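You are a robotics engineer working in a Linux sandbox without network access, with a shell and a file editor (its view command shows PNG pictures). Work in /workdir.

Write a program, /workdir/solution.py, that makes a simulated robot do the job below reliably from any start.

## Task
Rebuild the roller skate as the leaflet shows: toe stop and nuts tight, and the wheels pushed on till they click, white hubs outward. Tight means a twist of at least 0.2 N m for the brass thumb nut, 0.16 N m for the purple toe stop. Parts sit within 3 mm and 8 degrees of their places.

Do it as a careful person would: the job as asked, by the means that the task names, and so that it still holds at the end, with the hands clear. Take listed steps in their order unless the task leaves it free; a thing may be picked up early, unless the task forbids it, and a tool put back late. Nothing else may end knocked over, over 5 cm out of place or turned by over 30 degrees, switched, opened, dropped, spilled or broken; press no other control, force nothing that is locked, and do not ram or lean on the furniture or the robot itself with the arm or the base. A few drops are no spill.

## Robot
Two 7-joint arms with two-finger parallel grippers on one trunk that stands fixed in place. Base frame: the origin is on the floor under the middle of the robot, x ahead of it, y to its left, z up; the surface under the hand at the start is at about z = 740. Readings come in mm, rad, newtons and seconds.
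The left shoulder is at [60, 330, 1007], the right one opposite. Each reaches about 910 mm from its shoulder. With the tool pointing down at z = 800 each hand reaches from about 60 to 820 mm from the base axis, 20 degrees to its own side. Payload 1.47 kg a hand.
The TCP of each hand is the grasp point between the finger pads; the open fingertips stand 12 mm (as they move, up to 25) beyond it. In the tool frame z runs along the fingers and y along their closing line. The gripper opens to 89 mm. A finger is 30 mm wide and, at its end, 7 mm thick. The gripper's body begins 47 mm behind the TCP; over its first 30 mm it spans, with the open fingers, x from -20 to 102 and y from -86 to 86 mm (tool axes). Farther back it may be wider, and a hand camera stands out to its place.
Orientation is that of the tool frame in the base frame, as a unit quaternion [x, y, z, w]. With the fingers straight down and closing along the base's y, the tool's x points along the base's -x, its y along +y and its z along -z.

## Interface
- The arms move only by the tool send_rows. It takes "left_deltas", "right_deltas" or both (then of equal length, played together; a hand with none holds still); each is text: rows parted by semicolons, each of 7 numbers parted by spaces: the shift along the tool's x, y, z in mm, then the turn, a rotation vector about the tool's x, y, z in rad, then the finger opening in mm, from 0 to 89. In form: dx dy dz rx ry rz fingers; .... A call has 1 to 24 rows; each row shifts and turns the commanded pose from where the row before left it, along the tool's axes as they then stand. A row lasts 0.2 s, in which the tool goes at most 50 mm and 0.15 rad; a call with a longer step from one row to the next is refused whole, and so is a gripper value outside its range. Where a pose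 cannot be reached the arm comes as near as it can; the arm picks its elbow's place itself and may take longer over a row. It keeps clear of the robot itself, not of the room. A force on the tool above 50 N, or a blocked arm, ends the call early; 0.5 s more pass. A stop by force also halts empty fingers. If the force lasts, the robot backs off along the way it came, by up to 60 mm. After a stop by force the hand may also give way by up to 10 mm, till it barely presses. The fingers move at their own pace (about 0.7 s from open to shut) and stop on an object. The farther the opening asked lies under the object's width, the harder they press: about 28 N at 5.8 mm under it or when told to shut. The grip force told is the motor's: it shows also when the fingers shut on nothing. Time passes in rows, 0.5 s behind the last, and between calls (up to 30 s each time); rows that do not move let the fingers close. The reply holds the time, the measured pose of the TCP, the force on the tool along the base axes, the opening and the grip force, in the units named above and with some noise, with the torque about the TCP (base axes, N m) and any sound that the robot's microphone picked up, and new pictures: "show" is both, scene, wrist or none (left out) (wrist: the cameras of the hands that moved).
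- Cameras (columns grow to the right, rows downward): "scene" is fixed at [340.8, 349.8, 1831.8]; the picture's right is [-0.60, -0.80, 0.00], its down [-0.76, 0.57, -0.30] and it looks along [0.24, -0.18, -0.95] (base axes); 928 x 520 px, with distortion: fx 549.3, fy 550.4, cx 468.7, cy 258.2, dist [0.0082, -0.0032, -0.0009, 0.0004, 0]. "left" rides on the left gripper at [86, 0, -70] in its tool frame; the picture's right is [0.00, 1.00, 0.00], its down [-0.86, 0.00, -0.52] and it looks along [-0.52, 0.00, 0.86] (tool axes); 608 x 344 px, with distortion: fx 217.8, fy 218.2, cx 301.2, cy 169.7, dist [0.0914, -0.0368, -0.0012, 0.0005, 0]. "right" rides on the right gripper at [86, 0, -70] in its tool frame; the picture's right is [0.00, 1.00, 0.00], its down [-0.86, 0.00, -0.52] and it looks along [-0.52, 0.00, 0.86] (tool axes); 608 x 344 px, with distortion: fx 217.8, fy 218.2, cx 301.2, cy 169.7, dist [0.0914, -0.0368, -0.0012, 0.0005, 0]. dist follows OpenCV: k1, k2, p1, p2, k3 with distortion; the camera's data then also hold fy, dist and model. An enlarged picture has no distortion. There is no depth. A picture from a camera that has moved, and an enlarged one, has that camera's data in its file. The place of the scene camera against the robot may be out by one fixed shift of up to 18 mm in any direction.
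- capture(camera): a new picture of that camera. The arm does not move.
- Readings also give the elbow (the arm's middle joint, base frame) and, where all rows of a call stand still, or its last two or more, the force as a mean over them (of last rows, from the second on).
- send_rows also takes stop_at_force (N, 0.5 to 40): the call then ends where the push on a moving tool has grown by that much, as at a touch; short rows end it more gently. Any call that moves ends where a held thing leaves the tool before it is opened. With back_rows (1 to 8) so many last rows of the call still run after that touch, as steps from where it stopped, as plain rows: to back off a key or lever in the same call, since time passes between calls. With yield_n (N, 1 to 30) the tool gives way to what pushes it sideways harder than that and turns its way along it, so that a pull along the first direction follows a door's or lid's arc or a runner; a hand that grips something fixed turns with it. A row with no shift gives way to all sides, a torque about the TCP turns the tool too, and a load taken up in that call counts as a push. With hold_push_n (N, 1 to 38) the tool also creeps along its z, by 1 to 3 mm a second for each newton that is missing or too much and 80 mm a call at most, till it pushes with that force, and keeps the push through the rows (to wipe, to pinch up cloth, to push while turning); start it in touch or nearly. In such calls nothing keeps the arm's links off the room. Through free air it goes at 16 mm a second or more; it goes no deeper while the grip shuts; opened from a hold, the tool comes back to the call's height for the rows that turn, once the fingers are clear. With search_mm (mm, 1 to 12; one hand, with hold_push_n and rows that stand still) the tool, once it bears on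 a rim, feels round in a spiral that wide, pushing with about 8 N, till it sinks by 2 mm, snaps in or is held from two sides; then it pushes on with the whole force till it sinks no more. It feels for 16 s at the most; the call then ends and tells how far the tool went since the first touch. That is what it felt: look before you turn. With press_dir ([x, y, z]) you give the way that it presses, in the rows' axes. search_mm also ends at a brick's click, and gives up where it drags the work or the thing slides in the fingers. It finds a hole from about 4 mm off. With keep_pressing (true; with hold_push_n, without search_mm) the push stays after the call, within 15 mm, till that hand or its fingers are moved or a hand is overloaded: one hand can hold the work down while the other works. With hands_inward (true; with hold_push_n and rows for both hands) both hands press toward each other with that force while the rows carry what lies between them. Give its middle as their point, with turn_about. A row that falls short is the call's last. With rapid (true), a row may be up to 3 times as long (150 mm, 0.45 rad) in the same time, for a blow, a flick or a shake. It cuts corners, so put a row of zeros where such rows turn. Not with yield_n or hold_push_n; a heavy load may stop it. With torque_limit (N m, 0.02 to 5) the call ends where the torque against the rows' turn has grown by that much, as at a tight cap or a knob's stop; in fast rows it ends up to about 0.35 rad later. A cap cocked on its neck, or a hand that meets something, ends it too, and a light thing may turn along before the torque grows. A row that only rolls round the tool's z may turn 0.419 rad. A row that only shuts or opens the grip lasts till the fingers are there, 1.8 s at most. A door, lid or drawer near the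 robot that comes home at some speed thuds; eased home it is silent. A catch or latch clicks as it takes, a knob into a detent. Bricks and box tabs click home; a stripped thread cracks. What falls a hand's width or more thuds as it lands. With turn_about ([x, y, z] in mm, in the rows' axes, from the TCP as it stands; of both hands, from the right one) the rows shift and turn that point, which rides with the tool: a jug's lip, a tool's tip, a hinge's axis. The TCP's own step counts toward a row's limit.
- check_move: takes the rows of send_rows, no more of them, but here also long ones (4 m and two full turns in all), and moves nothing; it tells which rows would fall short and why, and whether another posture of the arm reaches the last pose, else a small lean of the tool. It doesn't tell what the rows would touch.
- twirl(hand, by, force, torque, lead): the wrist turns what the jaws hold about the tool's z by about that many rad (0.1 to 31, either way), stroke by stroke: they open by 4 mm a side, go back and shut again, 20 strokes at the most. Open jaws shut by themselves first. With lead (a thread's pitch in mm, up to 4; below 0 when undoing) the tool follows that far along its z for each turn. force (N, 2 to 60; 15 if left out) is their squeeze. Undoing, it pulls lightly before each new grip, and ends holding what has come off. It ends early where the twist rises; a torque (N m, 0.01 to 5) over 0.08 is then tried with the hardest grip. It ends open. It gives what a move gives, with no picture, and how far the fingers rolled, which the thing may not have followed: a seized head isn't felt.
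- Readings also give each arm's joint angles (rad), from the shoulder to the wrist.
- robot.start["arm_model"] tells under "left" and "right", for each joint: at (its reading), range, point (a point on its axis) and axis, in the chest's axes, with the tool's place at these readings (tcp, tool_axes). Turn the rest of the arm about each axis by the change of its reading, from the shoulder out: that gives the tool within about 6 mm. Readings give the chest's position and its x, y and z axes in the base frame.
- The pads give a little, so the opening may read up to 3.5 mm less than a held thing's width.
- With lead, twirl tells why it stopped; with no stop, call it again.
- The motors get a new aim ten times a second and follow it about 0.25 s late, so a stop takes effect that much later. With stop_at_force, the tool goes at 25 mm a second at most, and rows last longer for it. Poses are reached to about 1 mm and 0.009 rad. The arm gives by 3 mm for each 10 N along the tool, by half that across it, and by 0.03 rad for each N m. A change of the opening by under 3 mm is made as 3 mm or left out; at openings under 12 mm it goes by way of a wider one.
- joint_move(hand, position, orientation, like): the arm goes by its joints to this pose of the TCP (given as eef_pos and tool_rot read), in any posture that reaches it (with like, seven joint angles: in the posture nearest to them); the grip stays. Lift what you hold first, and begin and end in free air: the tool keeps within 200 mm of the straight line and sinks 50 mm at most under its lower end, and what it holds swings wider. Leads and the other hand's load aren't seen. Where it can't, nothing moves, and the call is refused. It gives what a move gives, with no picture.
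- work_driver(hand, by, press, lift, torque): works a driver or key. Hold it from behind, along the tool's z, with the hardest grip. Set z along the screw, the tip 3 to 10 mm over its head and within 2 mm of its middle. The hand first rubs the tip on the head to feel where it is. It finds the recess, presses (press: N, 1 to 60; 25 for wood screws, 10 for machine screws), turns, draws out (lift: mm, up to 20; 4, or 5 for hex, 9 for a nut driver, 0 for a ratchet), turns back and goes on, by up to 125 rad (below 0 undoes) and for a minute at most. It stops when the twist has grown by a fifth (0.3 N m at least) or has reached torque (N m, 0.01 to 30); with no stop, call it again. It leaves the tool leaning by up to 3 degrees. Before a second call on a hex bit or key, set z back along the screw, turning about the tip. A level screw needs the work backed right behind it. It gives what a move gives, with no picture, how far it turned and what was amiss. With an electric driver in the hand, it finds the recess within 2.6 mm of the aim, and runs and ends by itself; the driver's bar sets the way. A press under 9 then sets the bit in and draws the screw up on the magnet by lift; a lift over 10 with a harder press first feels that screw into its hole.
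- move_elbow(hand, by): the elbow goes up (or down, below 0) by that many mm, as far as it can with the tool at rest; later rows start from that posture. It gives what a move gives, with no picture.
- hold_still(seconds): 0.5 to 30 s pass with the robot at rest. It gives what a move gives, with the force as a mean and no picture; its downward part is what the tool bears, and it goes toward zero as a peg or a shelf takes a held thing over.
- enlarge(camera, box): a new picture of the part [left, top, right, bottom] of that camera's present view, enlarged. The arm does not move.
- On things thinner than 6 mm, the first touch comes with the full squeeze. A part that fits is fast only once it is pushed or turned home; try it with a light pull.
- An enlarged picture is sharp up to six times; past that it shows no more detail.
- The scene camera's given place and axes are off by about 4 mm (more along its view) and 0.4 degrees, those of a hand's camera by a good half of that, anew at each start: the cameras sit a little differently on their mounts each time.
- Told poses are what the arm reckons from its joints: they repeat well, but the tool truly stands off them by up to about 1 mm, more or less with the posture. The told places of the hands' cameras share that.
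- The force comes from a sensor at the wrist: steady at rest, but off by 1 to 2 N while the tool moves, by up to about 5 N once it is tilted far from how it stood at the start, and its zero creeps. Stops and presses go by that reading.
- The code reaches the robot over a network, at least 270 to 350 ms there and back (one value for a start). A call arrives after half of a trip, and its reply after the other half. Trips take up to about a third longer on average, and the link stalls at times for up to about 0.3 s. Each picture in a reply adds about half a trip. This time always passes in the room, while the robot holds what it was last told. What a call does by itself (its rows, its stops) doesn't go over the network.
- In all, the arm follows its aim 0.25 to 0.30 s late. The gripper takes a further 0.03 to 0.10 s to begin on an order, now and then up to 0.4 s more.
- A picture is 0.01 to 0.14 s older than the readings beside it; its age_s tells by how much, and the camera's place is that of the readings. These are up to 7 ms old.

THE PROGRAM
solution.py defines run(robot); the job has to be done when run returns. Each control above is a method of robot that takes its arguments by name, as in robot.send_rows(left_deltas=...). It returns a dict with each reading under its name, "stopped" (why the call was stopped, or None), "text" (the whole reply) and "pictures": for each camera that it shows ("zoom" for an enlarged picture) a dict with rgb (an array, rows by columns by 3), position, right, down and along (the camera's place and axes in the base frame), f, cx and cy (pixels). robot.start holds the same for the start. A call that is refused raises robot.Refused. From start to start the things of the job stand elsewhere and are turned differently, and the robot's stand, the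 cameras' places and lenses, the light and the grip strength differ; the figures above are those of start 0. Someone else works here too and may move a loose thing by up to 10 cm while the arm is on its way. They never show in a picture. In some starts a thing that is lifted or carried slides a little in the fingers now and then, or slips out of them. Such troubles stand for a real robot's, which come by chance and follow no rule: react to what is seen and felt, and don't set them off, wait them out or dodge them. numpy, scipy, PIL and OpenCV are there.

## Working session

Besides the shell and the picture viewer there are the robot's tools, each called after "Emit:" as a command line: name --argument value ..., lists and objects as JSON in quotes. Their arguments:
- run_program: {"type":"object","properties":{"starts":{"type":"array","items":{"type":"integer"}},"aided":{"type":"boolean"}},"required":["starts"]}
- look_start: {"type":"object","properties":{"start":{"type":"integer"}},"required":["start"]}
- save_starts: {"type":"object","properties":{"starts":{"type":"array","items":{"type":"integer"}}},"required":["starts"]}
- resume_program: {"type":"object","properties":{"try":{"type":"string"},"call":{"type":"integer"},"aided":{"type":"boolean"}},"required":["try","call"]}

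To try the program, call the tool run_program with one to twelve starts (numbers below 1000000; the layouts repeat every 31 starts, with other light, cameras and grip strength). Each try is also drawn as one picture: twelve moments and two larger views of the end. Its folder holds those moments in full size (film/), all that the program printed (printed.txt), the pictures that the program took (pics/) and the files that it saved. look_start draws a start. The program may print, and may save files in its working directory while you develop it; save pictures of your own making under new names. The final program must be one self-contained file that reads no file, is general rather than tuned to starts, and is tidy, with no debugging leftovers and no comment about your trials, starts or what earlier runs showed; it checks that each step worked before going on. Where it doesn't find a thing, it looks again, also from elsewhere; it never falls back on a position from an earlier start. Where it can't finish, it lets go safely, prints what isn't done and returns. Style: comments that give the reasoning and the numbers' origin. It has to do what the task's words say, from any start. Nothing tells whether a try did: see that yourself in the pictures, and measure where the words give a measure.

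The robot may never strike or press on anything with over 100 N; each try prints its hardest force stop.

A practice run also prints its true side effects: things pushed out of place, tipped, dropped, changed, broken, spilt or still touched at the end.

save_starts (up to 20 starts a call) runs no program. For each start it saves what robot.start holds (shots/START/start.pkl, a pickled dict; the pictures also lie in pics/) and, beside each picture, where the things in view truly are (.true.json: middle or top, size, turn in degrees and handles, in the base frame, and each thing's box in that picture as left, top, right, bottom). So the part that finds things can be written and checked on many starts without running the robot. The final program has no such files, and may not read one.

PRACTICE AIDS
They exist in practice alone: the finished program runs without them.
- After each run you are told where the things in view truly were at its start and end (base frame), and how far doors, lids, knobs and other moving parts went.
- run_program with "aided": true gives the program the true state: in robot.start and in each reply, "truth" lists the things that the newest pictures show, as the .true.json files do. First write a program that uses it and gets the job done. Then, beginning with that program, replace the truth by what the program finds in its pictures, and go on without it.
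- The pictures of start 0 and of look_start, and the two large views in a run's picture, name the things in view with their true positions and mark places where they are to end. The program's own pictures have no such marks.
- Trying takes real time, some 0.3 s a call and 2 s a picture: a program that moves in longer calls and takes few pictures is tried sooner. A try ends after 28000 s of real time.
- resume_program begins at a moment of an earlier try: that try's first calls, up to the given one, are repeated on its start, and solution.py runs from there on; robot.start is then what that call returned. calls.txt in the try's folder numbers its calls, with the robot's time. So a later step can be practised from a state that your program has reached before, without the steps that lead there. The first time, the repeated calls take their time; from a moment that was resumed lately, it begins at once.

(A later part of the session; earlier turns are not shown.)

```bash
cd /workdir/dev; cat arm.py plan.py
```

```text
# ---------------------------------------------------------------- the arms

class Trouble(Exception):
    """A step that did not work out, but may be tried again."""


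class Defeat(Exception):
    """What ends the job."""


class Chain:
    """An arm's joints as robot.start gives them. It works on whole stacks of postures at once."""

    def __init__(self, start, name):
        model = start['arm_model'][name]
        chest = pose(start['chest position'], np.transpose(start['chest axes']))
        self.rest = np.array(model['at'])
        self.low, self.high = np.transpose(model['range'])
        self.points = apply(chest, model['point'])
        self.axes = unit(np.array(model['axis']) @ chest[:3, :3].T)
        self.tool = chest @ pose(model['tcp'], spin(rotvec_of(np.transpose(model['tool_axes']))))
        self.shoulder = self.points[0]
        self.length = np.linalg.norm(self.points[[3, 4]] - self.points[[1, 3]], axis=1).sum()

    def forward(self, q):
        """The tool's poses, and each joint's point and axis."""
        T, points, axes = np.tile(np.eye(4), (len(q), 1, 1)), [], []
        for point, axis, angles in zip(self.points, self.axes, (q - self.rest).T):
            points.append(T[:, :3, :3] @ point + T[:, :3, 3])
            axes.append(T[:, :3, :3] @ axis)
            link = np.tile(np.eye(4), (len(q), 1, 1))
            link[:, :3, :3] = Rotation.from_rotvec(angles[:, None] * axis).as_matrix()
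            link[:, :3, 3] = point - link[:, :3, :3] @ point
            T = T @ link
        return T @ self.tool, np.stack(points, 1), np.stack(axes, 1)

    def solve(self, targets):
        """Elbow-up postures for these tool poses, and by how many mm each misses."""
        out = targets[:, :3, 3] - 200 * targets[:, :3, 2] - self.shoulder
        q = np.tile([0, 0.2, 0, 1.6, 0, 1.0, 0], (len(targets), 1))
        q[:, 0] = np.arctan2(out[:, 1], out[:, 0]) * np.sign(self.axes[0, 2])
        T, _, axes = self.forward(q)
        between = T[:, :3, :3].transpose(0, 2, 1) @ targets[:, :3, :3]
        roll = np.arctan2(between[:, 1, 0] - between[:, 0, 1], between[:, 0, 0] + between[:, 1, 1])
        q[:, 6] = roll * np.sign(axes[0, 6] @ T[0, :3, 2])
        for pull in np.r_[np.full(22, 0.15), np.zeros(8)]:
            T, points, axes = self.forward(q)
            error = np.c_[(targets[:, :3, 3] - T[:, :3, 3]) / 300,
                          rotvec_of(targets[:, :3, :3] @ T[:, :3, :3].transpose(0, 2, 1))]
            Jt = np.concatenate([np.cross(axes, T[:, None, :3, 3] - points) / 300, axes], 2)
            J = Jt.transpose(0, 2, 1)
            untwist = -pull * q * (0, 0, 1, 0, 1, 0, 0)  # the spare freedom keeps upper arm and forearm untwisted
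            rest = error[..., None] - J @ untwist[..., None]
            step = untwist + (Jt @ np.linalg.solve(J @ Jt + 2e-3 * np.eye(6), rest))[..., 0]
            step *= np.minimum(1, 0.4 / np.maximum(np.abs(step).max(1, keepdims=True), 1e-9))
            q = np.clip(q + step, self.low, self.high)
        return q, 300 * np.linalg.norm(error, axis=1)


class Arm:
    """One arm with its gripper and camera. T is the measured pose of the tool, `aim` the commanded one."""

    def __init__(self, robot, name):
        self.robot, self.name = robot, name
        self.chain = Chain(robot.start, name)
        self.clicks = 0
        self.read(robot.start)
        self.aim, self.opening = self.T, OPEN
        self.lens = robot.start['pictures'][name]
        self.mount = self.told_mount = inverse(self.T) @ camera_of(self.lens)

    def read(self, reply):
        own = {key[len(self.name) + 1:]: value for key, value in reply.items() if key.startswith(self.name)}
        self.T = pose(own['eef_pos'], Rotation.from_quat(own['tool_rot']).as_matrix())
        self.joints, self.gap = np.array(own['joint angles']), own['finger_gap']
        self.force, self.torque = np.array(own['wrist_force']), np.array(own['torque'])
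        self.stopped = reply['stopped']
        self.clicks += any(text.startswith('heard') and ('snap' in text or 'click' in text)
                           for text in reply['text'].splitlines())
        trace(self, reply)  #D

    def send(self, rows, **options):
        text = '; '.join(' '.join(f'{n:.4f}' for n in (*row, self.opening)) for row in rows)
        self.read(self.robot.send_rows(**{f'{self.name}_deltas': text}, **options))

    def move(self, *poses, step=40.0, turn=0.13, rest=True, **options):
        """Commands the tool through these poses in straight lines; returns why it stopped early, if it did."""
        rows, aim = [], self.aim
        for first, last in zip((aim,) + poses, poses):
            shift, rotvec = last[:3, 3] - first[:3, 3], rotvec_of(last[:3, :3] @ first[:3, :3].T)
            n = max(1, math.ceil(max(np.linalg.norm(shift) / step, np.linalg.norm(rotvec) / turn)))
            for k in range(1, n + 1):
                row = inverse(aim) @ pose(first[:3, 3] + shift * k / n, spin(rotvec * k / n) @ first[:3, :3])
                # The robot rounds rows to 0.1 mm; rounding here lets the next row make up for it.
                rows.append(np.r_[row[:3, 3].round(1), rotvec_of(row[:3, :3]).round(4)])
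                aim = aim @ pose(rows[-1][:3], spin(rows[-1][3:]))
        if rest and (np.linalg.norm(rows[-1][:3]) > 12 or np.linalg.norm(rows[-1][3:]) > 0.15):
            rows += [np.zeros(6)] * 2  # after a fast row the arm needs 0.9 s to come to rest
        for first in range(0, len(rows), 24):
            self.send(rows[first:first + 24], **options)
            if self.stopped:
                break
        self.aim = self.T if self.stopped else aim
        return self.stopped

    def press(self, direction, rows, **options):
        """Goes along `direction`, at 3 mm a row, till it pushes with 6 N; eases off and returns where it got."""
        free = self.force
        self.send([np.zeros(6)] * rows, hold_push_n=6, press_dir=(direction @ self.T[:3, :3]).tolist(), **options)
        reached = self.T
        self.ease(free)
        return reached

    def ease(self, free):
        """Gives way till the force reads as it did in free air, so that the hand won't spring when it lets go."""
        for _ in range(5):
            self.aim, load = self.T, self.force - free
            if np.linalg.norm(load) < 2.5:
                return
            self.move(shifted(self.aim, 0.4 * load), rest=False)
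        self.aim = self.T

    def swing(self, T):
        """Goes by the joints, which also untwists the arm."""
        like = self.chain.solve(T[None])[0][0]
        try:
            self.read(self.robot.joint_move(hand=self.name, position=T[:3, 3].tolist(), like=like.tolist(),
                                            orientation=Rotation.from_matrix(T[:3, :3]).as_quat().tolist()))
            self.aim = self.T if self.stopped else T
        except self.robot.Refused as refusal:
            print('REFUSED', refusal)  #D
            self.move(T)  # both ends are high up, so the straight way is free too

    def fingers(self, opening):
        self.opening = opening
        self.send([np.zeros(6)])

    def view_from(self, T, picture=None):
        """The hand's camera with the tool at T; without a picture it serves to tell what would be seen."""
        return View(picture or self.lens, T @ self.mount, [s.moved(T) for s in finger_solids(self.gap, 0.8)])

    def look(self, points=None):
        """A new picture of the hand's camera, enlarged so as just to hold these points if any are given."""
        if points is None:
            picture = self.robot.capture(camera=self.name)['pictures'][self.name]
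        else:
            picture = enlarged(self.robot, self.name, self.view_from(self.T), points)
        self.T = camera_of(picture) @ inverse(self.told_mount)  # the arm creeps by up to 1 mm after a move
        return self.view_from(self.T, picture)

    def find_camera(self):
        """The camera sits a few mm off its told place; its own fingertips, which are known, show by how much."""
        self.fingers(44)
        shape, tip = pads_shape(self.gap), fingertip(self.gap)
        view = self.look(apply(self.T, [(x, y, tip + z) for x in (-19, 19) for y in (-35, 35) for z in (-20, 5)]))
        view.screens, along = [], view.axes[2]
        starts = [search(shape, shifted(self.T, depth * along), view, 7, across=along)[0][1] for depth in range(-6, 7, 3)]
        score, T = best_fit(shape, starts, [view], (3, 3, 3, FIXED, FIXED, FIXED), reach=10)
        print('calib', self.name, round(score, 2), (self.T[:3, 3] - T[:3, 3]) @ self.T[:3, :3]); save_fit('pads', view, [(shape, T)])  #D
        if score > 0.35:
            self.mount = inverse(T) @ self.T @ self.mount
        return score > 0.35


def enlarged(robot, camera, view, points):
    uv = view.project(points)
    low, high = uv.min(0), uv.max(0)
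    half = view.size / 2 * np.clip(((high - low) / view.size).max(), 1 / 6, 1)  # sharp up to six times
    middle = np.clip((low + high) / 2, half, view.size - half)
    corners = np.r_[middle - half, middle + half]
    return robot.enlarge(camera=camera, box=[int(n) for n in corners])['pictures']['zoom']


def around(point, radius):
    """The corners of an octahedron: enough to frame a ball in a picture."""
    return point + radius * np.r_[np.eye(3), -np.eye(3)]


# ---------------------------------------------------------------- grips and places

def tilted(azimuth, tilt):
    """Fingers down, then leaning by `tilt` toward the camera's side, which lies along `azimuth`."""
    return spin(azimuth * Z) @ np.diag([1.0, -1, -1]) @ spin(tilt * Y)


def rim_grips(kind, low):
    """Grips across a part that lies flat, with the fingers' lowest corner `low` mm over its underside.

    A grip is (cost, the tool's pose in the part's frame). Leaning gives the reach that the far kingpin
    needs, and at about 40 degrees the camera looks straight down on the part.
    """
    grips = []
    for tilt in range(0, 51, 10):
        R = tilted(0, rad(tilt))
        corner = np.array([tilt / 7.5 - 6, 0, low - kind.height / 2])
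        grips.append((((tilt - 38) / 25) ** 2, pose(corner - R @ (-15, 0, fingertip(kind.width)), R)))
    return grips


def tread_grips():
    """Across the tread from the white side, so that the push runs through the middle of the pads."""
    return [(((tilt - 55) / 40) ** 2, pose(-4 * R[:, 2], R))
            for tilt in (45, 55, 65, 77, 90) for R in [tilted(0, -rad(tilt))]]


def tube_grips(leans, rolls):
    """On either end of the truck's tube, beside its block, where the fingers pass the kingpin and its ring."""
    grips = []
    for end, lean, roll in itertools.product((-1, 1), leans, rolls):
        R = spin(rad(roll) * Y) @ tilted(-end * math.pi / 2, rad(lean))
        at = np.array([AXLE_X, end * (28.5 + abs(lean) / 10), AXLE_Z])
        grips.append((((lean - 10) / 30) ** 2 + (roll / 35) ** 2, pose(at - (fingertip(TRUCK.width) - 7) * R[:, 2], R)))
    return grips


def all_round_grips():
    """Across a round part, up to its middle, from every side: for one that has toppled."""
    return [(3.0, pose(-fingertip(30) * R[:, 2], R)) for tilt in range(-180, 180, 15) for R in [tilted(0, rad(tilt))]]


# A washer stands free on its peg and overhangs its seat, so the fingers may reach below it. The others
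# lie on the board and come to lie on something wider. The toe stop's rubber begins 10 mm up.
GRIPS = {WASHER: rim_grips(WASHER, -2.5), ORANGE: rim_grips(ORANGE, 2.7), BLUE: rim_grips(BLUE, 2.7),
         NUT: rim_grips(NUT, 2.7), TOE_STOP: rim_grips(TOE_STOP, 11), WHEEL: tread_grips(),
         TRUCK: tube_grips(range(-10, 31, 10), range(-40, 41, 10))}
# For parts that have been moved or dropped.
MORE_GRIPS = {kind: grips + all_round_grips() for kind, grips in GRIPS.items()}
MORE_GRIPS[WASHER] += rim_grips(WASHER, 1.2)
MORE_GRIPS[TRUCK] = tube_grips(range(-20, 41, 20), range(-180, 180, 15))
TURN_STEP = rad(10)
TURNS = [pose(R=spin(k * TURN_STEP * Z)) for k in range(36)]
Thread = collections.namedtuple('Thread', 'twist pitch length')  # the task's twist (N m); the rest as measured
THREADS = {NUT: Thread(0.2, 1.5, 8.7), TOE_STOP: Thread(0.16, 1.8, 7.3)}
SPREAD = 20.0   # how much wider than a part the fingers come at it
LET_GO = 11.0   # and how much wider they leave it, where there is less room


def turns_of(kind):
    """The turns about its own axis that leave a part as it was."""
    return TURNS[:1] if kind is TRUCK else TURNS


class Part:
    """T is None while the part is in a hand or missing; it is then looked for from `near` outward."""

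    def __init__(self, kind, T):
        self.kind, self.T, self.near, self.home, self.slot = kind, T, T[:3, 3], T, None

    def solids(self):
        return self.kind.shape.placed(self.T)


class Slot:
    """A part's place on its `host` (the skate, or the truck in another slot), and the pin it slides onto.

    T is the seated part's pose on the host; it comes in along its own z and meets the pin `entry` mm before.
    """

    def __init__(self, name, kind, T, entry, host=None):
        self.name, self.kind, self.T, self.entry, self.host = f'{name} {kind.name}'.strip(), kind, T, entry, host
        self.part = None
        radius, flat = {TOE_STOP: (4.0, 3.0), WHEEL: (3.8, 3.0)}.get(kind, (4.87, 4.0))
        end = entry - kind.height / 2
        self.pin = Shape([post(radius, end - 11, end - 1.3), post(flat, end - 2, end, drawn=False)], [(0, 0, end, flat)])
        self.pin_end = np.array([0, 0, end])


def leaflet():
    """The slots in the leaflet's order. Within a step the far one comes first, while the way to it is free."""
    slots = [Slot('', TOE_STOP, pose((STUD_X, 0, BOSS_TOP + TOE_STOP.height / 2)), STUD_TOP - BOSS_TOP)]
    z = SEAT_TOP
    for layer, kind in (('lower ', WASHER), ('', ORANGE), ('', TRUCK), ('', BLUE), ('upper ', WASHER), ('', NUT)):
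        for end, yaw in (('rear', 0), ('front', math.pi)):  # both pivots point away from the skate's middle
            slots.append(Slot(layer + end, kind, pose((KINGPIN_X[end], 0, z + kind.height / 2), spin(yaw * Z)),
                              KINGPIN_TOP - z))
        z += kind.height
    for truck in [s for s in slots if s.kind is TRUCK]:
        for side in (1, -1):
            T = pose((AXLE_X, side * (WHEEL_SEAT + WHEEL.height / 2), AXLE_Z), frame(side * Y))
            hand = 'left' if side * truck.T[1, 1] > 0 else 'right'
            slots.append(Slot(f'{truck.name.split()[0]} {hand}', WHEEL, T, AXLE_END - WHEEL_SEAT, truck))
    return slots


def hand_points(narrow, wide):
    """Points on the hand with its fingers at two openings, and the room that each of them needs.

    Errors are about 1 mm at the fingertips and grow toward the wrist, whose outline is known less well.
    """
    points = np.concatenate([skin(finger_solids(narrow)[::4], 7), skin(finger_solids(wide)[::4], 7),
                             skin(finger_solids(wide), 16), skin(HAND_BODY, 24)])
    return points, 1 + 0.06 * np.maximum(fingertip(wide) - 15 - points[:, 2], 0)


class Planner:
    """Rates tool poses for one arm among the given solids: the lower the better, inf if impossible."""

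    def __init__(self, arm, solids, outward):
        self.arm, self.solids, self.outward = arm, solids, outward
        reach = np.array([np.abs(s.T[:3, :3]) @ s.half for s in solids])
        middles = np.array([s.T[:3, 3] for s in solids])
        self.lows, self.highs = middles - reach, middles + reach

    def strain(self, poses):
        """The cost of reaching each pose, and the elbow's and the wrist's place there."""
        chain = self.arm.chain
        q, miss = chain.solve(poses)
        joints = chain.forward(q)[1]
        spare = chain.length - np.linalg.norm(joints[:, 4] - chain.shoulder, axis=1)
        room = np.minimum(q - chain.low, chain.high - q).min(1)
        cost = (20 / np.maximum(spare, 1)) ** 2 + (0.25 / np.maximum(room, 0.01)) ** 2 + 0.2 * (q[:, [2, 4]] ** 2).sum(1)
        return np.where((miss < 1) & (spare > 8) & (room > 0.12), cost, np.inf), joints[:, 3:5]

    def crowding(self, T, limbs, hand, way):
        """The cost of how near the hand comes to things at T, and on the way there (a list of shifts)."""
        local, needs = hand
        points = apply(T, local)
        # What stands behind the kit (the leaflet, leaning back) is not measured: keep out of there if possible.
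        beyond = ((points - T[:3, 3]) @ (self.outward - 0.4 * Z)).max()
        radii, needs = np.r_[np.zeros(len(local)), np.full(5, 65)], np.r_[needs, np.full(5, 12)]
        points, ample = np.r_[points, np.linspace(*limbs, 5)], (radii + 4 * needs)[:, None]
        room = 4.0  # in units of the need; more than this counts as ample
        for shift in way:
            # Only points that come near a solid's bounding box are worth measuring.
            lows, highs = points + shift - ample, points + shift + ample
            for k in np.flatnonzero(((self.lows < highs.max(0)) & (self.highs > lows.min(0))).all(1)):
                near = np.flatnonzero(lows[:, 2] < self.highs[k, 2])
                near = near[((lows[near] < self.highs[k]) & (highs[near] > self.lows[k])).all(1)]
                if len(near):
                    room = min(room, ((self.solids[k].distance(points[near] + shift) - radii[near]) / needs[near]).min())
                if room <= 1:
                    return np.inf
        return 3 / room ** 2 + max(0, beyond - 35) / 25

    def room_for(self, points):
        """How far these points are from the nearest solid, if that is under 10 mm."""
        near = ((self.lows < points.max(0) + 10) & (self.highs > points.min(0) - 10)).all(1)
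        return min((self.solids[k].distance(points).min() for k in np.flatnonzero(near)), default=10.0)

    def best(self, poses, hand, way, extra=0.0):
        """For each row of poses the cheapest one, as (cost, its index). `way` must be free; its end in reach."""
        flat = poses.reshape(-1, 4, 4)
        costs, limbs = self.strain(flat)
        costs += 0.3 * self.strain(flat + pose(way[-1]) - np.eye(4))[0]
        found = []
        for row, row_costs, row_limbs in zip(poses, costs.reshape(len(poses), -1) + extra, limbs.reshape(len(poses), -1, 2, 3)):
            best = (np.inf, 0)
            for k in row_costs.argsort():
                if row_costs[k] + 0.8 >= best[0]:
                    break
                best = min(best, (row_costs[k] + self.crowding(row[k], row_limbs[k], hand, way), k))
            found.append(best)
        return found

    def widest(self, poses, hand, way):
        """For each row of poses round a thread the longest free arc, as (cost, its first index, its angle)."""
        costs, limbs = self.strain(poses.reshape(-1, 4, 4))
        found = []
        for row, row_costs, row_limbs in zip(poses, costs.reshape(len(poses), -1), limbs.reshape(len(poses), -1, 2, 3)):
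            middle = row_costs.argmin()
            ends = []
            for direction in (1, -1):
                n = -1
                while n < 10:  # 100 degrees either way: the last joint then stays well inside its range
                    k = (middle + direction * (n + 1)) % len(row)
                    if row_costs[k] > 3 or self.crowding(row[k], row_limbs[k], hand, way) > 3:
                        break
                    n += 1
                ends.append(n)
            arc = sum(ends) * TURN_STEP
            found.append((8 / arc if arc > 0.8 else np.inf, (middle + ends[0]) % len(row), arc))
        return found
```

```bash
cd /workdir/dev; sed -n 1,280p job.py
```

```text
# ---------------------------------------------------------------- the bench

class Bench:
    """What stands where on the table, and how the arms get about over it."""

    def __init__(self, robot):
        self.robot = robot
        self.arms = [Arm(robot, 'left'), Arm(robot, 'right')]
        self.busy = None        # the arm that is over the work
        self.skate = None       # its pose
        self.boards = []        # their poses
        self.fixtures = [box((-2000, 2000), (-2000, 2000), (0, TABLE_Z))]
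        self.parts = []

    def over_pins(self):
        return self.skate[2, 3] + KINGPIN_TOP

    def high(self):
        """A height of the TCP from which a joint move, which may sink 50 mm, clears the kingpins."""
        return self.over_pins() + 85

    def rise(self, arm):
        """Straight up, and at the end a little inward, for reach."""
        up = self.high() - arm.aim[2, 3]
        if up > 3:
            inward = unit((arm.chain.shoulder - arm.aim[:3, 3]) * (1, 1, 0))
            first = shifted(arm.aim, max(up - 45, 0) * Z)
            arm.move(first, shifted(first, min(up, 45) * (Z + 0.6 * inward)), rest=False)

    def park(self, arm, aside=45):
        """Out of the other arm's way: as high as at the start, and some degrees to its own side of the skate."""
        azimuth = bearing(self.skate[:3, 3] - arm.chain.shoulder) + math.copysign(rad(aside), arm.chain.shoulder[1])
        at = arm.chain.shoulder + 420 * spin(azimuth * Z)[:, 0]
        arm.swing(pose((at[0], at[1], TABLE_Z + 370), tilted(azimuth, 0.5)))

    def use(self, arm):
        """Lifts the arm that worked last, and parks it if it is the other one's turn."""
        if self.busy:
            self.rise(self.busy)
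            if self.busy is not arm:
                self.park(self.busy)
        self.busy = arm

    def overlook(self, point):
        """Brings the nearer hand's camera high above the point, leaning so as to look past the fingers."""
        arm = min(self.arms, key=lambda a: np.linalg.norm(point - a.chain.shoulder))
        self.use(arm)
        way = (point - arm.chain.shoulder) * (1, 1, 0)
        R = tilted(bearing(way), 0.45)
        at = arm.chain.shoulder + unit(way) * min(np.linalg.norm(way), 700) - R @ arm.mount[:3, 3]
        arm.swing(pose((at[0], at[1], self.high()), R))
        if arm.opening < OPEN:
            arm.fingers(OPEN)
        return arm

    # ------------------------------------------------------------ finding the kit

    def survey(self):
        """Finds boards and toe stop roughly by their colours, then measures everything from close above."""
        views = [View(picture) for picture in self.robot.start['pictures'].values()]
        spots = [spot for view in views for spot in spot_boards(view)]
        for aside in (45, 25, 60):  # the arms hide things, so all three cameras look again with the arms elsewhere
            self.skate = self.between(spots)
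            for arm in self.arms:
                self.park(arm, aside)
            views += [View(self.robot.capture(camera=name)['pictures'][name]) for name in ('scene', 'left', 'right')]
            spots += [spot for view in views[-3:] for spot in spot_boards(view)]
            if {side for _, _, side in spots} == {-1, 1}:
                break
        for arm in self.arms:
            arm.find_camera()
        self.skate = self.between(spots)
        self.find_skate()
        for side in (1, -1):
            self.find_board([T for _, T, s in sorted(spots, key=lambda spot: -spot[0]) if s == side], side)
        purple = [p for view in views for p in blobs(view, 'purple', TABLE_Z + 20, 600, 2500)]
        toe_stop = Part(TOE_STOP, pose(min(purple, key=lambda p: np.linalg.norm(p - self.skate[:3, 3]),
                                           default=self.skate[:3, 3])))
        self.parts.append(toe_stop)
        self.hunt(toe_stop)

    def between(self, spots):
        """Where to look for the skate first: between the boards, or else a board's length beside the one."""
        best = {side: T for _, T, side in sorted(spots, key=lambda spot: spot[0])}
        points = [apply(T, (0, -300 * side * (len(best) == 1), 0)) for side, T in best.items()]
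        points = points or [arm.T[:3, 3] + 300 * X for arm in self.arms]
        return pose(np.r_[np.mean(points, 0)[:2], TABLE_Z + PLATE_HEIGHT])

    def find_skate(self):
        first = self.skate[:3, 3]
        across = np.cross(Z, unit(first * (1, 1, 0)))
        for aside in (0, 120, -120, 240, -240):
            point = first + aside * across
            arm = self.overlook(point)
            guesses = [pose(point, spin(yaw * Z)) for yaw in np.radians(np.arange(0, 360, 4))]
            _, T = recognise(SKATE, guesses, arm.look(), 140, (4, 4, 3, 0.002, 0.002, 0.05))
            views = [arm.look(around(apply(T, (x, 0, 25)), 75)) for x in (-65, 55)]
            score, T = best_fit(SKATE, [shifted(T, h * Z) for h in (-3, 0, 3)], views, (3, 3, 3, 0.002, 0.002, 0.02))
            print('skate', round(score, 2), T[:3, 3], deg(T)); [save_fit('skate', v, [(SKATE, T)], f'{score:.2f}') for v in views]  #D
            if score > 0.45:
                self.skate = T
                return
        raise Defeat('the skate is not to be seen')

    def find_board(self, spots, side):
        """Fits a board with all that is on it; a part that is not where it should be shows when it is taken."""
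        parts, board = board_layout(side)
        whole = Shape(board.solids + [s for kind, T in parts for s in kind.shape.placed(T)])
        for spot in spots[:4]:
            # From beyond the wheels the camera sees their hubs as well.
            arm = self.overlook(apply(spot, (-55, side * 60, 0)))
            view = arm.look(apply(spot, [(x, side * y, 0) for x in (-175, 65) for y in (-170, 180)]))
            guesses = [turned(spot, yaw * Z, spot[:3, 3]) for yaw in np.radians(np.arange(-10, 11, 1.5))]
            score, T = recognise(whole, guesses, view, 40, (4, 4, 0.3, FIXED, FIXED, 0.03))
            print('board', side, round(score, 2), T[:3, 3], deg(T)); save_fit('board', view, [(whole, T)], f'{score:.2f}')  #D
            if score > 0.35:
                self.boards.append(T)
                self.fixtures += board.placed(T)
                self.parts += [Part(kind, white_side_out(view, T @ P) if kind is WHEEL else T @ P) for kind, P in parts]
                return
        raise Defeat('a board of parts is not to be seen')

    def hunt(self, part):
        """Finds a loose part however it lies: round where it was last, then all over the table."""
        part.T = None
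        near = np.r_[part.near[:2], TABLE_Z + BOARD_THICKNESS]
        # A look covers 300 mm and more, so that these overlap and see behind the skate for each other.
        grid = [apply(self.skate, (x, y, -PLATE_HEIGHT + BOARD_THICKNESS)) for x in (-170, 30) for y in range(-450, 451, 180)]
        for point in [near] + sorted(grid, key=lambda p: np.linalg.norm(p - near)):
            arm = self.overlook(point)
            view = arm.look(around(point, 150))
            part.T = self.pick_out(arm, view, part.kind, point)
            if part.T is not None:
                part.near = part.T[:3, 3]
                return
        raise Defeat(f'a {part.kind.name} is not to be found')

    def pick_out(self, arm, view, kind, point):
        """The pose of a stray part of this kind in the picture, borne out by a second look from aside; or None."""
        def stray(T):
            return (view.inside(view.project(T[:3, 3]), 10) and shows_colour(view, kind, T) and
                    all(np.linalg.norm(p.T[:2, 3] - T[:2, 3]) > 15 for p in self.parts if p.T is not None and not p.slot))
        yaws = np.radians(np.arange(0, 360, 6 if kind is TRUCK else 15))
        guesses = [kind.lying(up, point, yaw) for up in kind.ups for yaw in (yaws if abs(up[2]) < 1 else [0])]
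        score, T = recognise(kind.shape, guesses, view, 220, (3, 3, 3, 0.1, 0.1, 0.1), 8 if kind is not TRUCK else 2, stray)
        print('  stray', kind.name, round(score, 2), T is not None and (T[:3, 3], T[:3, 2])); save_fit('stray ' + kind.name, view, [(kind.shape, T)] if score else [], f'{score:.2f}')  #D
        if score < 0.3:
            return None
        # Step aside along the part's hole if that lies level, which shows a wheel's hub; never away from the shoulder.
        inward = (arm.chain.shoulder - arm.T[:3, 3]) * (1, 1, 0)
        aside = unit(T[:3, 2] * (1, 1, 0) if abs(T[2, 2]) < 0.5 else np.cross(Z, inward))
        frame_points = around(T[:3, 3], 25 + np.linalg.norm(kind.skin, axis=1).max())
        views = [arm.look(frame_points)]
        arm.move(shifted(arm.aim, (T[:3, 3] - view.eye) * (1, 1, 0) + math.copysign(150, aside @ inward) * aside + 0.1 * inward))
        views.append(arm.look(frame_points))
        along = (T[:3, 3] - view.eye) / (T[2, 3] - view.eye[2])
        guesses = [shifted(T, h * along) for h in range(-15, 21, 5)]
        score, T = best_fit(kind.shape, guesses, views, (3, 3, 5, 0.2, 0.2, 0.2), reach=12)
        # Most likely it lies level on the table or a board, whose heights are known better than two looks tell.
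        up = max(np.r_[kind.ups, [unit(T[2, :3] * (1, 1, 0))][:kind is not TRUCK]], key=lambda up: up @ T[2, :3])
        level = turned(T, np.cross(T[:3, :3] @ up, Z), T[:3, 3])
        over = apply(level, kind.skin)[:, 2].min() - TABLE_Z - np.array([0, BOARD_THICKNESS])
        level = shifted(level, -min(over, key=abs) * along)
        level_score, level = best_fit(kind.shape, [level], views, (3, 3, FIXED, FIXED, FIXED, 0.1))
        print('  two looks', round(score, 2), T[:3, 3], T[:3, 2], 'level', round(level_score, 2), level[:3, 3], level[:3, 2]); [save_fit('stray2 ' + kind.name, v, [(kind.shape, T)], f'{score:.2f}') for v in views]  #D
        if level_score > score - 0.06:
            score, T = level_score, level
        if score < 0.35:
            return None
        return white_side_out(views[1], T) if kind is WHEEL else upright(kind, T)


def upright(kind, T):
    """Washers, cushions and nuts are alike on both sides, so whichever is up counts as their top."""
    return T @ pose(R=spin(math.pi * X)) if len(kind.ups) == 2 and T[2, 2] < 0 else T


# ---------------------------------------------------------------- the job

Plan = collections.namedtuple('Plan', 'cost arm grip pick place arc')


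class Job(Bench):
    def __init__(self, robot):
        super().__init__(robot)
        self.slots = leaflet()
        self.holding = None     # the part in the busy hand, and its pose in the tool's frame
        self.failed = []        # the plans that went wrong for the present slot

    # ------------------------------------------------------------ planning

    def seat(self, slot):
        """The pose of a part that sits in the slot."""
        if slot.host is None:
            return self.skate @ slot.T
        return (slot.host.part.T if slot.host.part else self.seat(slot.host)) @ slot.T

    def planner(self, arm, up_to=None, without=None):
        """A planner among all that is known; the slots `up_to` this one count as filled."""
        solids = self.fixtures + SKATE.placed(self.skate)
        solids += [s for part in self.parts if part.T is not None and part is not without for s in part.solids()]
        for slot in self.slots[:self.slots.index(up_to) + 1] if up_to else ():
            solids += [] if slot.part else slot.kind.shape.placed(self.seat(slot))
        return Planner(arm, solids, self.skate[:3, 0])

    def picks(self, arm, part, grips):
        """For each grip, the cost of taking the part so and the part's pose that goes with it."""
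        kind = part.kind
        stands = [part.T @ turn for turn in turns_of(kind)]
        poses = np.array([[T @ grip for T in stands] for _, grip in grips])
        way = [h * Z for h in np.linspace(0, self.over_pins() + 50 - part.T[2, 3], 7)]
        found = self.planner(arm).best(poses, hand_points(kind.width + 6, kind.width + SPREAD), way)
        return [(own + cost + 2 * sum(plan.arm is arm and plan.grip is grip for plan in self.failed), stands[k])
                for (own, grip), (cost, k) in zip(grips, found)]

    def places(self, arm, slot, grips):
        """For each grip, the cost of fitting the part so, its turn in the slot, and the arc of a screwing stroke."""
        kind, seat, planner = slot.kind, self.seat(slot), self.planner(arm, slot)
        turns = turns_of(kind)
        poses = np.array([[seat @ turn @ grip for turn in turns] for _, grip in grips])
        hand = hand_points(kind.width + 6, kind.width + LET_GO)
        if kind in THREADS:
            up = THREADS[kind].length * Z
            return [(cost, turns[k], arc) for cost, k, arc in planner.widest(poses + pose(up) - np.eye(4), hand, [-up])]
        way = [h * seat[:3, 2] for h in np.linspace(0, slot.entry + 15, 3)]
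        if kind is WHEEL:
            way += [way[-1] + h * Z for h in (30, 65)]
        return [(cost, turns[k], 0.0) for cost, k in planner.best(poses, hand, way)]

    def choose(self, slot, grips):
        """The part for this slot and its plan, such that the like parts still suit the like slots."""
        parts = [p for p in self.parts if p.kind is slot.kind and not p.slot]
        slots = [s for s in self.slots if s.kind is slot.kind and not s.part]
        picks = {arm: [self.picks(arm, part, grips) for part in parts] for arm in self.arms}
        places = {arm: [self.places(arm, s, grips) for s in slots] for arm in self.arms}
        plans = [[min((Plan(pick[0] + place[0], arm, grip, pick[1], *place[1:]) for arm in self.arms
                       for (_, grip), pick, place in zip(grips, picks[arm][i], places[arm][j])),
                      key=lambda plan: plan.cost) for j in range(len(slots))] for i in range(len(parts))]
        costs = np.minimum([[plan.cost for plan in row] for row in plans], 1e3)
        costs[:, 0] *= 1.01  # between equals the present slot gets the easier part
        i = linear_sum_assignment(costs.T)[1][0]
        return parts[i], plans[i][0]

    def rests(self, arm, part, grips):
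        """For each grip, the cost of laying the part down in a free place and a handy way up, and its pose there."""
        kind, planner = part.kind, self.planner(arm, without=part)
        if kind is WHEEL:  # back onto a pair of rails, either way round
            rests = [(0, shifted(p.home @ pose(R=spin(flip * X)) @ turn, 2 * Z))
                     for p in self.parts if p.kind is WHEEL for flip in (0, math.pi) for turn in TURNS]
        else:  # on the free strip along a board's middle, from a little above
            rests = [(8 * rank + drop / 3, kind.lying(up, apply(board, (-48, y, drop)), yaw))
                     for rank, up in enumerate(kind.ups) for board in self.boards for y in (-70, 70) for drop in (2, 9)
                     for yaw in bearing(board[:3, 0]) + np.radians(np.arange(0, 360, 30))]
        rests = [(cost, T) for cost, T in rests if planner.room_for(apply(T, kind.skin)) > 1]
        if not rests:
            return [(np.inf, None)] * len(grips)
        poses = np.array([[T @ grip for _, T in rests] for _, grip in grips])
        way = [h * Z for h in np.linspace(0, 200, 5)]
        found = planner.best(poses, hand_points(kind.width + 6, kind.width + LET_GO), way, [cost for cost, _ in rests])
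        return [(cost, rests[k][1]) for cost, k in found]

    # ------------------------------------------------------------ taking and carrying

    def take(self, part, plan):
        """Looks at the part from close above, where it may have been moved from just now, and grips it."""
        arm, kind = plan.arm, part.kind
        self.use(arm)
        grip, outline = plan.pick @ plan.grip, apply(plan.pick, kind.skin)
        part.T = None
        arm.swing(shifted(grip, (self.high() - grip[2, 3]) * Z))
        arm.opening = kind.width + SPREAD
        # The fingers stop above the tallest part, a wheel on a board, and go on from there by feel.
        lowest = apply(grip, skin(finger_solids(kind.width), 30))[:, 2].min()
        arm.move(shifted(grip, (TABLE_Z + 78 - lowest) * Z))
        view = arm.look(np.concatenate([outline + 10 * d for d in (X, -X, Y, -Y)]))
        guesses = [T for _, T in search(kind.shape, plan.pick, view, 12, count=2)]
        yaw = 0.05 if abs(plan.pick[2, 2]) < 0.9 or kind is TRUCK else FIXED
        score, T = best_fit(kind.shape, guesses, [view], (3, 3, 1.5, FIXED, FIXED, yaw))
```

```bash
cd /workdir/dev; sed -n 280,540p job.py; cat dbg.py stub.py harness.py main.py
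```

```text
        score, T = best_fit(kind.shape, guesses, [view], (3, 3, 1.5, FIXED, FIXED, yaw))
        print('  pick', kind.name, round(score, 2), T is not None and (T[:3, 3], T[:3, 3] - plan.pick[:3, 3], deg(T @ inverse(plan.pick)))); save_fit('pick ' + kind.name, view, [(kind.shape, T)] if score else [], f'{score:.2f}')  #D
        if score < 0.3 or not shows_colour(view, kind, T):
            raise Trouble(f'the {kind.name} is not where it was')
        # One picture tells the distance less well than the known height does.
        T = shifted(T, (T[:3, 3] - view.eye) * (plan.pick[2, 3] - T[2, 3]) / (T[2, 3] - view.eye[2]))
        grip = T @ plan.grip
        if kind is WASHER and lowest > outline[:, 2].min():  # off its peg it is so low that the tips must brush the top
            grip = shifted(grip, -1.5 * Z)
        if arm.move(shifted(grip, (TABLE_Z + 68 - lowest) * Z), grip, stop_at_force=5) and arm.T[2, 3] > grip[2, 3] + 2:
            self.failed.append(plan)
            raise Trouble(f'the fingers met something over the {kind.name}')
        arm.fingers(0)
        if abs(arm.gap + 1 - kind.width) > 3:
            self.failed.append(plan)
            arm.fingers(kind.width + SPREAD)
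            raise Trouble(f'the fingers closed to {arm.gap} mm on the {kind.name}')
        self.holding = part, inverse(arm.T) @ T

    def check_hold(self):
        arm, (part, _) = self.busy, self.holding
        part.near = arm.T[:3, 3]
        if arm.gap < part.kind.width - 5:
            self.holding = None
            raise Trouble(f'the {part.kind.name} slipped out of the fingers')

    def carry(self, goal):
        """Straight up off the peg, over the kingpins, and down to the goal."""
        arm, (part, held) = self.busy, self.holding
        load = np.r_[apply(held, part.kind.skin), skin(finger_solids(part.kind.width), 30)]

        def raised(T):
            return shifted(T, max(self.over_pins() + 18 - apply(T, load)[:, 2].min(), 0) * Z)
        start, end = raised(arm.aim), raised(goal)
        # Half way it takes the turn of the joints' half way, so that the last joint never runs into its stop.
        half = arm.chain.forward((arm.joints + arm.chain.solve(end[None])[0]) / 2)[0][0]
        middle = raised(pose((start[:3, 3] + end[:3, 3]) / 2, half[:3, :3]))
        stopped = arm.move(shifted(arm.aim, 5 * Z), shifted(arm.aim, 18 * Z), start, middle, end, goal)
        self.check_hold()
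        if stopped:
            raise Trouble(f'the way with the {part.kind.name} ended early: {stopped}')

    def lay_down(self, rest):
        arm, (part, held) = self.busy, self.holding
        self.carry(shifted(rest, 25 * Z) @ inverse(held))
        arm.move(rest @ inverse(held), stop_at_force=4)
        arm.fingers(part.kind.width + LET_GO)
        self.holding, part.near = None, rest[:3, 3]

    def turn_over(self, part):
        """For a part that lies so that no grip suits its slot: lays it down again in a handier way."""
        grips = MORE_GRIPS[part.kind]
        plan = min((Plan(pick[0] + rest[0], arm, grip, pick[1], rest[1], 0.0) for arm in self.arms for (_, grip), pick, rest
                    in zip(grips, self.picks(arm, part, grips), self.rests(arm, part, grips))), key=lambda plan: plan.cost)
        if plan.cost == np.inf:
            raise Defeat(f'a {part.kind.name} lies where the fingers cannot get at it')
        print(f'== turn over {part.kind.name}: {plan.arm.name} cost {plan.cost:.2f} z {(plan.pick @ plan.grip)[:3, 2]} -> {(plan.place @ plan.grip)[:3, 2]} at {plan.place[:3, 3]}')  #D
        self.take(part, plan)
        self.lay_down(plan.place)

    def empty_hand(self):
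        """After a mishap: what the hand still holds goes back onto a board."""
        if self.holding:
            part, held = self.holding
            cost, rest = self.rests(self.busy, part, [(0, inverse(held))])[0]
            if cost == np.inf:
                raise Defeat(f'there is no place to put the {part.kind.name} down')
            self.lay_down(rest)

    # ------------------------------------------------------------ fitting

    def sight_pose(self, slot, turn):
        """The tool's pose with the part just off the pin, and shifted aside till the camera sees the pin's end."""
        seat, grip = self.seat(slot), inverse(self.holding[1])
        near = shifted(seat @ turn, (slot.entry + 12) * seat[:3, 2])
        rim = apply(seat, slot.pin_end + circle(np.zeros(3), np.eye(3), 7, 3)[0])
        forward = unit(np.cross((near @ grip)[:3, 1], seat[:3, 2]))
        for aside in range(0, 37, 3):
            for angle in (0, 0.5, -0.5, 1, -1, 1.57, -1.57, math.pi):
                T = shifted(near, aside * spin(angle * seat[:3, 2]) @ forward)
                view = self.busy.view_from(T @ grip)
                if not any(s.hides(view.eye, rim).any() for s in slot.kind.shape.placed(T) + view.screens):
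                    return T @ grip
        return near @ grip

    def sight(self, slot):
        """Measures the held part and its pin in one picture, so that the errors of arm and camera cancel."""
        arm, (part, held), kind, seat = self.busy, self.holding, slot.kind, self.seat(slot)
        shape, host = (TRUCK.shape, slot.host.part.T) if slot.host else (SKATE, self.skate)
        points = [apply(arm.T @ held, kind.skin) + 7 * d for d in (X, -X, Y, -Y)] + [around(apply(seat, slot.pin_end), 16)]
        view = arm.look(np.concatenate(points + [around(host[:3, 3], 18)] * (kind is WHEEL)))

        # Mostly the part sits as it was gripped. If it has slid, then between the pads and round their middle.
        guess, (_, closing, along) = arm.T @ held, arm.T[:3, :3].T
        guesses = [guess] + [T for _, T in search(kind.shape, guess, view, 8, across=view.axes[2])]
        score, T = best_fit(kind.shape, guesses, [view], (1.5, 1.5, 0.15, 0.004, 0.004, 0.004), axes=view.axes.T)
        pads = arm.T[:3, 3] + (fingertip(arm.gap) - 8) * along
        guesses += [G for tilt in (-0.2, -0.1, 0, 0.1, 0.2) for sag in (0, 6) for _, G in search(
            kind.shape, shifted(turned(guess, tilt * closing, pads), -sag * Z), view, 10, across=view.axes[2])]
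        slid = best_fit(kind.shape, guesses, [view], (4, 0.5, 4, 0.03, 0.15, 0.03), axes=arm.T[:3, :3], reach=14)
        print('  held', round(score, 2), (inverse(guess) @ T)[:3, 3], deg(inverse(guess) @ T), 'slid', round(slid[0], 2), (inverse(guess) @ slid[1])[:3, 3], deg(inverse(guess) @ slid[1]))  #D
        if slid[0] > score + 0.06:
            score, T = slid
        if score < 0.25:
            save_fit('unseen ' + slot.name, view, [(kind.shape, T)])  #D
            raise Trouble(f'the {kind.name} is not to be made out in the hand')
        self.holding = part, inverse(arm.T) @ T

        screens = kind.shape.placed(T) + [s for p in self.parts if p.slot not in (None, slot.host) for s in p.solids()]
        guesses = [host] + [G for _, G in search(shape, host, view, 4, screens)]
        host_score, host = best_fit(shape, guesses, [view], (2, 2, 1.5, 0.002, 0.002, 0.01), screens)
        seat = host @ slot.T
        pin_score, pin = best_fit(slot.pin, [seat], [view], (0.7, 0.7, 0.1, FIXED, FIXED, FIXED), screens,
                                  reach=6, axes=seat[:3, :3])
        print('  host', round(host_score, 2), seat[:3, 3] - self.seat(slot)[:3, 3], 'pin', round(pin_score, 2), pin[:3, 3] - seat[:3, 3]); save_fit('sight ' + slot.name, view, [(kind.shape, T), (shape, host, screens), (slot.pin, pin, screens)], f'{score:.2f} {host_score:.2f} {pin_score:.2f}')  #D
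        return pin if pin_score > 0.3 else seat

    def slide_on(self, slot, turn):
        """Slides the held part along its pin till it bears on its seat or thread; returns the seat as sighted."""
        arm = self.busy
        self.carry(self.sight_pose(slot, turn))
        for _ in range(3):
            seat = self.sight(slot) @ turn
            held, out = self.holding[1], seat[:3, 2]
            arm.move(*[shifted(seat, (slot.entry + h) * out) @ inverse(held) for h in (9, 3)], step=8)
            self.check_hold()
            # Heights are measured to about 1.5 mm. A thread begins at the pin's end; a wheel clicks in the last 2 mm.
            enough = slot.entry + 1.5 if slot.kind in THREADS else 4 if slot.kind is WHEEL else 2.5
            short = np.inf
            if slot.kind not in THREADS:
                short = (inverse(seat) @ arm.press(-out, int(slot.entry / 3) + 6) @ held)[2, 3]
                print('  pressed', round(short, 2), (inverse(seat) @ arm.T @ held)[:3, 3])  #D
                self.check_hold()
            if short > enough:  # it is caught on a rim, or has to be centred on its thread: feel round
                short = (inverse(seat) @ arm.press(-out, 2, search_mm=3) @ held)[2, 3]
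                print('  felt', round(short, 2), (inverse(seat) @ arm.T @ held)[:3, 3])  #D
                self.check_hold()
            if short <= enough:
                return seat
            arm.move(shifted(arm.aim, (slot.entry + 12 - short) * out), self.sight_pose(slot, turn), step=8)
            self.check_hold()
        raise Trouble(f'the {slot.kind.name} does not go onto its pin')

    def screw(self, slot, plan, seat):
        """Clockwise strokes about the pin: quick ones till the part is snug, then a slow one to the twist."""
        arm, kind, axis, grip = plan.arm, slot.kind, seat[:3, 3], inverse(self.holding[1])
        tight, pitch, height = THREADS[kind]

        def stroke(first, last, turn, press, **options):
            angles = np.linspace(first, last, math.ceil(abs(last - first) / turn) + 1)[1:]
            # The hand follows the thread down, but keeps the fingertips off what lies under the part.
            heights = np.maximum(height - pitch * np.maximum(angles - first, 0) / (2 * math.pi), 1.2) - press
            return arm.move(*[shifted(turned(seat, -a * Z, axis), h * Z) @ grip for a, h in zip(angles, heights)],
                            turn=turn + 0.01, **options)

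        def twist():
            return arm.torque[2] + np.cross(arm.T[:3, 3] - axis, arm.force)[2] / 1000
        # It aims well over the task's twist, as the reading is rough; lower again if the pads slip before that.
        aim, snug, unloaded = tight + 0.11, False, 0.0
        for k in range(math.ceil((height / pitch + 3) * 2 * math.pi / plan.arc) + 4):
            if snug:
                stopped = stroke(0, min(plan.arc, 1.2), 0.05, 0.5, torque_limit=max(aim - (twist() - unloaded), 0.1))
            else:
                stopped = stroke(0, plan.arc, 0.13 if height > pitch else 0.08, 1.0, torque_limit=0.14)
            turn = (inverse(seat) @ arm.T @ inverse(grip))[:3, :3] @ spin(plan.arc / 2 * Z)
            angle = plan.arc / 2 - rotvec_of(turn)[2]
            print('  stroke', k, 'snug' if snug else '', round(aim, 2), round(height, 2), bool(stopped), round(math.degrees(angle)), (inverse(seat) @ arm.T @ inverse(grip))[:3, 3], 'F', arm.force, 'twist', round(twist() - unloaded, 3), arm.gap)  #D
            if snug and stopped and 'torque' in stopped:
                return
            aim = max(aim - 0.03 * snug, tight + 0.04)
            snug, height, grip = bool(stopped), height - pitch * angle / (2 * math.pi), plan.grip
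            arm.fingers(kind.width + LET_GO)
            stroke(angle, 0, 0.28, 0, rapid=True)
            unloaded = twist()
            arm.fingers(0)
            self.check_hold()
        self.let_go(slot, seat)
        raise Defeat(f'the {kind.name} does not get tight')

    def push_home(self, out):
        """Pushes against `out` harder step by step till it clicks, giving way to what pushes back sideways."""
        arm = self.busy
        start, free, clicks = arm.T[:3, 3], arm.force, arm.clicks
        for _ in range(24):
            push = arm.force @ out
            sideways = arm.force - push * out
            print('  push', round((start - arm.T[:3, 3]) @ out, 2), round(push, 1), sideways)  #D
            if (arm.clicks > clicks and not PROBE) or push > 43 or (start - arm.T[:3, 3]) @ out > 6:
                break
            # The arm gives 0.3 to 1 mm a newton, so a step stays under the robot's own stop at 50 N.
            step = min(4 if np.linalg.norm(sideways) < 4 else 2, 0.3 * (48 - push))
            arm.move(shifted(arm.aim, 0.45 * sideways - step * out))
        arm.move(arm.T)
        arm.ease(free)
        return arm.clicks > clicks

    def push_with_fingertips(self, seat):
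        """For a wheel that is stiffer than the pads can hold (about 35 N): the shut fingers' corner on its hub."""
        arm, out, R = self.busy, seat[:3, 2], self.busy.aim[:3, :3]
        arm.move(shifted(arm.aim, 20 * out))
        arm.fingers(0)
        on_hub = pose(apply(seat, (0, 0, WHEEL.height / 2)) - R @ (15, 0, fingertip(0)), R)
        arm.move(shifted(on_hub, 12 * out), step=11)
        arm.press(-out, 10)
        clicked = self.push_home(out)
        arm.move(shifted(arm.aim, 15 * out))
        arm.fingers(WHEEL.width + LET_GO)
        return clicked

    def let_go(self, slot, seat):
        arm = self.busy
        arm.fingers(slot.kind.width + LET_GO)
        self.holding = None
        arm.move(shifted(arm.aim, (35 if slot.kind is WHEEL else 30) * seat[:3, 2]), step=11)

    def check_seated(self, slot, part, seat):
        """Sees in a picture that the part sits in its place."""
        kind = slot.kind
        view = self.busy.look(np.concatenate([apply(seat, kind.skin) + 5 * d for d in (X, -X, Y, -Y)]))
        screens = [s for p in self.parts if p.slot for s in p.solids()] + SKATE.placed(self.skate)
        guesses = [seat] + [T for _, T in search(kind.shape, seat, view, 5, screens)]
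        score, T = best_fit(kind.shape, guesses, [view], (2, 2, 2, 0.03, 0.03, 0.03), screens)
        print('  seated', round(score, 2), (inverse(seat) @ T)[:3, 3], deg(inverse(seat) @ T)); save_fit('seated ' + slot.name, view, [(kind.shape, T, screens)], f'{score:.2f}')  #D
        if score < 0.2:
            raise Trouble(f'the {kind.name} is not on its pin')
        part.T, part.slot, slot.part = T if kind is TRUCK else seat, slot, part

    def attempt(self, slot):
        for part in self.parts:
            if part.T is None:
                self.hunt(part)
        part, plan = self.choose(slot, GRIPS[slot.kind])
        if plan.cost > 15:
            part, plan = self.choose(slot, MORE_GRIPS[slot.kind])
        if plan.cost == np.inf:
            self.turn_over(part)
            return
        print(f'== {slot.name}: {plan.arm.name} cost {plan.cost:.2f} from {part.T[:3, 3]} z {(plan.pick @ plan.grip)[:3, 2]} -> {(self.seat(slot) @ plan.place @ plan.grip)[:3, 2]} arc {math.degrees(plan.arc):.0f}')  #D
        self.take(part, plan)
        self.failed.append(plan)
        seat = self.slide_on(slot, plan.place)
        if slot.kind in THREADS:
            self.screw(slot, plan, seat)
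        loose = slot.kind is WHEEL and not self.push_home(seat[:3, 2])
        self.let_go(slot, seat)
        if loose and not self.push_with_fingertips(seat):
            print(f'Not done: the {slot.name} was pushed with over 40 N, but no click was heard.')
        self.check_seated(slot, part, seat)

    def fill(self, slot):
        self.failed = []
        for _ in range(8):
            try:
                self.empty_hand()
                self.attempt(slot)
            except Trouble as trouble:
                print(f'{slot.name}: {trouble}; trying again')
            if slot.part:
                return
        raise Defeat(f'the {slot.name} could not be fitted')


import pickle, os, time as _time
np.set_printoptions(precision=2, suppress=True, linewidth=200)
TRACE = [True]
_n = [0]
_seen = set()
def trace(arm, reply):
    if not TRACE[0] or not hasattr(arm, 'aim'): return
    import inspect
    names = [f.function for f in inspect.stack(0)[2:6]]
    names = [n for n in names if n not in ('send', 'run', '<module>')][:3]
    extra = [l for l in reply['text'].split('\n') if not l.startswith(('left_', 'right_', 'time', 'chest', 'left joints allow', 'right joints allow'))]
    print(f"{reply['time']:.1f} {arm.name[0]} {'<'.join(names)} p{arm.T[:3,3].round(1)} F{arm.force} M{arm.torque} g{arm.gap} q{' '.join('%.1f' % v for v in arm.joints)}", *extra)
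def save_fit(name, view, items, note=''):
    im = view.rgb.copy()
    for it in items:
        _, uv, n = view.outline(it[0], it[1], it[2] if len(it) > 2 else (), spacing=6)
        for u in uv[view.inside(uv)]:
            cv2.circle(im, tuple(int(round(a * 16)) for a in u), 14, (0, 255, 0), -1, cv2.LINE_AA, 4)
    cv2.putText(im, note, (4, im.shape[0] - 6), 0, 0.45, (255, 255, 0), 1, cv2.LINE_AA)
    _n[0] += 1
    cv2.imwrite(f'f{_n[0]:03d}_{name}.jpg'.replace(' ', '_'), im[..., ::-1], [cv2.IMWRITE_JPEG_QUALITY, 88])
def deg(R): return np.degrees(rotvec_of(R[:3, :3]))

def stub_survey(job, start):
    import json, glob
    L = {}
    for f in glob.glob(f'/workdir/shots/{start}/pics/*.true.json'):
        for t in json.load(open(f))['things']: L[(t['name'], tuple(t['centre']))] = t
    job.skate = pose((718.8, 109.7, 902)) if start != 19 else pose((580, -425, 900.3), spin(rad(-43) * Z))
    nuts = [np.array(k[1]) for k in L if k[0] == 'brass thumb nut']; blues = [np.array(k[1]) for k in L if k[0] == 'blue cushion']
    for b in blues:
        n = min(nuts, key=lambda n: np.linalg.norm(n - b)); side = 1 if (inverse(job.skate) @ np.r_[b, 1])[1] > 0 else -1
        T = pose((b[0], b[1], 750), spin((bearing(n - b) - side * math.pi / 2) * Z))
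        parts, shape = board_layout(side)
        job.boards.append(T); job.fixtures += shape.placed(T); job.parts += [Part(k, T @ P) for k, P in parts]
    job.parts.append(Part(TOE_STOP, pose((528, -20, 755)) if start != 19 else pose((380, -400, 755))))

HOLD = False
PROBE = False
class Counting:
    def __init__(self, robot, start, n): self._r, self.start, self.n = robot, start, n
    def __getattr__(self, name):
        f = getattr(self._r, name)
        if name == 'Refused': return f
        def call(**kw):
            self.n += 1
            return f(**kw)
        return call
KINDS = {k.name: k for k in (WASHER, ORANGE, BLUE, NUT, TOE_STOP, WHEEL, TRUCK)}
def checkpoint(job):
    st = dict(n=job.robot.n, start=job.robot.start, skate=job.skate, fixtures=[(s.T, s.half, s.is_round) for s in job.fixtures], boards=job.boards,
              parts=[(p.kind.name, p.T, job.slots.index(p.slot) if p.slot else None, p.home, p.near) for p in job.parts],
              arms=[(a.aim, a.mount, a.opening) for a in job.arms], busy=job.arms.index(job.busy) if job.busy else None)
    pickle.dump(st, open(f'ck{job.robot.n}.pkl', 'wb')); print('CHECKPOINT', job.robot.n)
def restore(robot, file, live=True):
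    st = pickle.load(open(file, 'rb'))
    job = Job(Counting(robot, st['start'], st['n']))
    job.skate = st['skate']
    if 'boards' not in st:
        stub_survey(job, 0); job.skate = st['skate']
        st['parts'] = [p + (q.home, q.near) for p, q in zip(st['parts'], job.parts)]; job.parts = []
    else:
        job.boards = st['boards']
        for T, side in zip(job.boards, (1, -1)): job.fixtures += board_layout(side)[1].placed(T)
    for name, T, k, home, near in st['parts']:
        p = Part(KINDS[name], home); job.parts.append(p); p.T, p.near = T, near
        if k is not None: p.slot = job.slots[k]; p.slot.part = p
    for a, s in zip(job.arms, st['arms']):
        a.aim, a.mount, a.opening = s
        if live: a.send([np.zeros(6)])
    job.busy = None if st['busy'] is None else job.arms[st['busy']]
    return job

def run(robot):
    if RESUME:
        job = restore(robot, RESUME)
    else:
        job = Job(Counting(robot, robot.start, 0))
        job.survey()
    try:
        for slot in job.slots:
            if not slot.part:
                checkpoint(job)
                job.fill(slot)
        checkpoint(job)
        print('ALL DONE')
    except Defeat as why:
        print('DEFEAT', why)
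    job.use(None)
```

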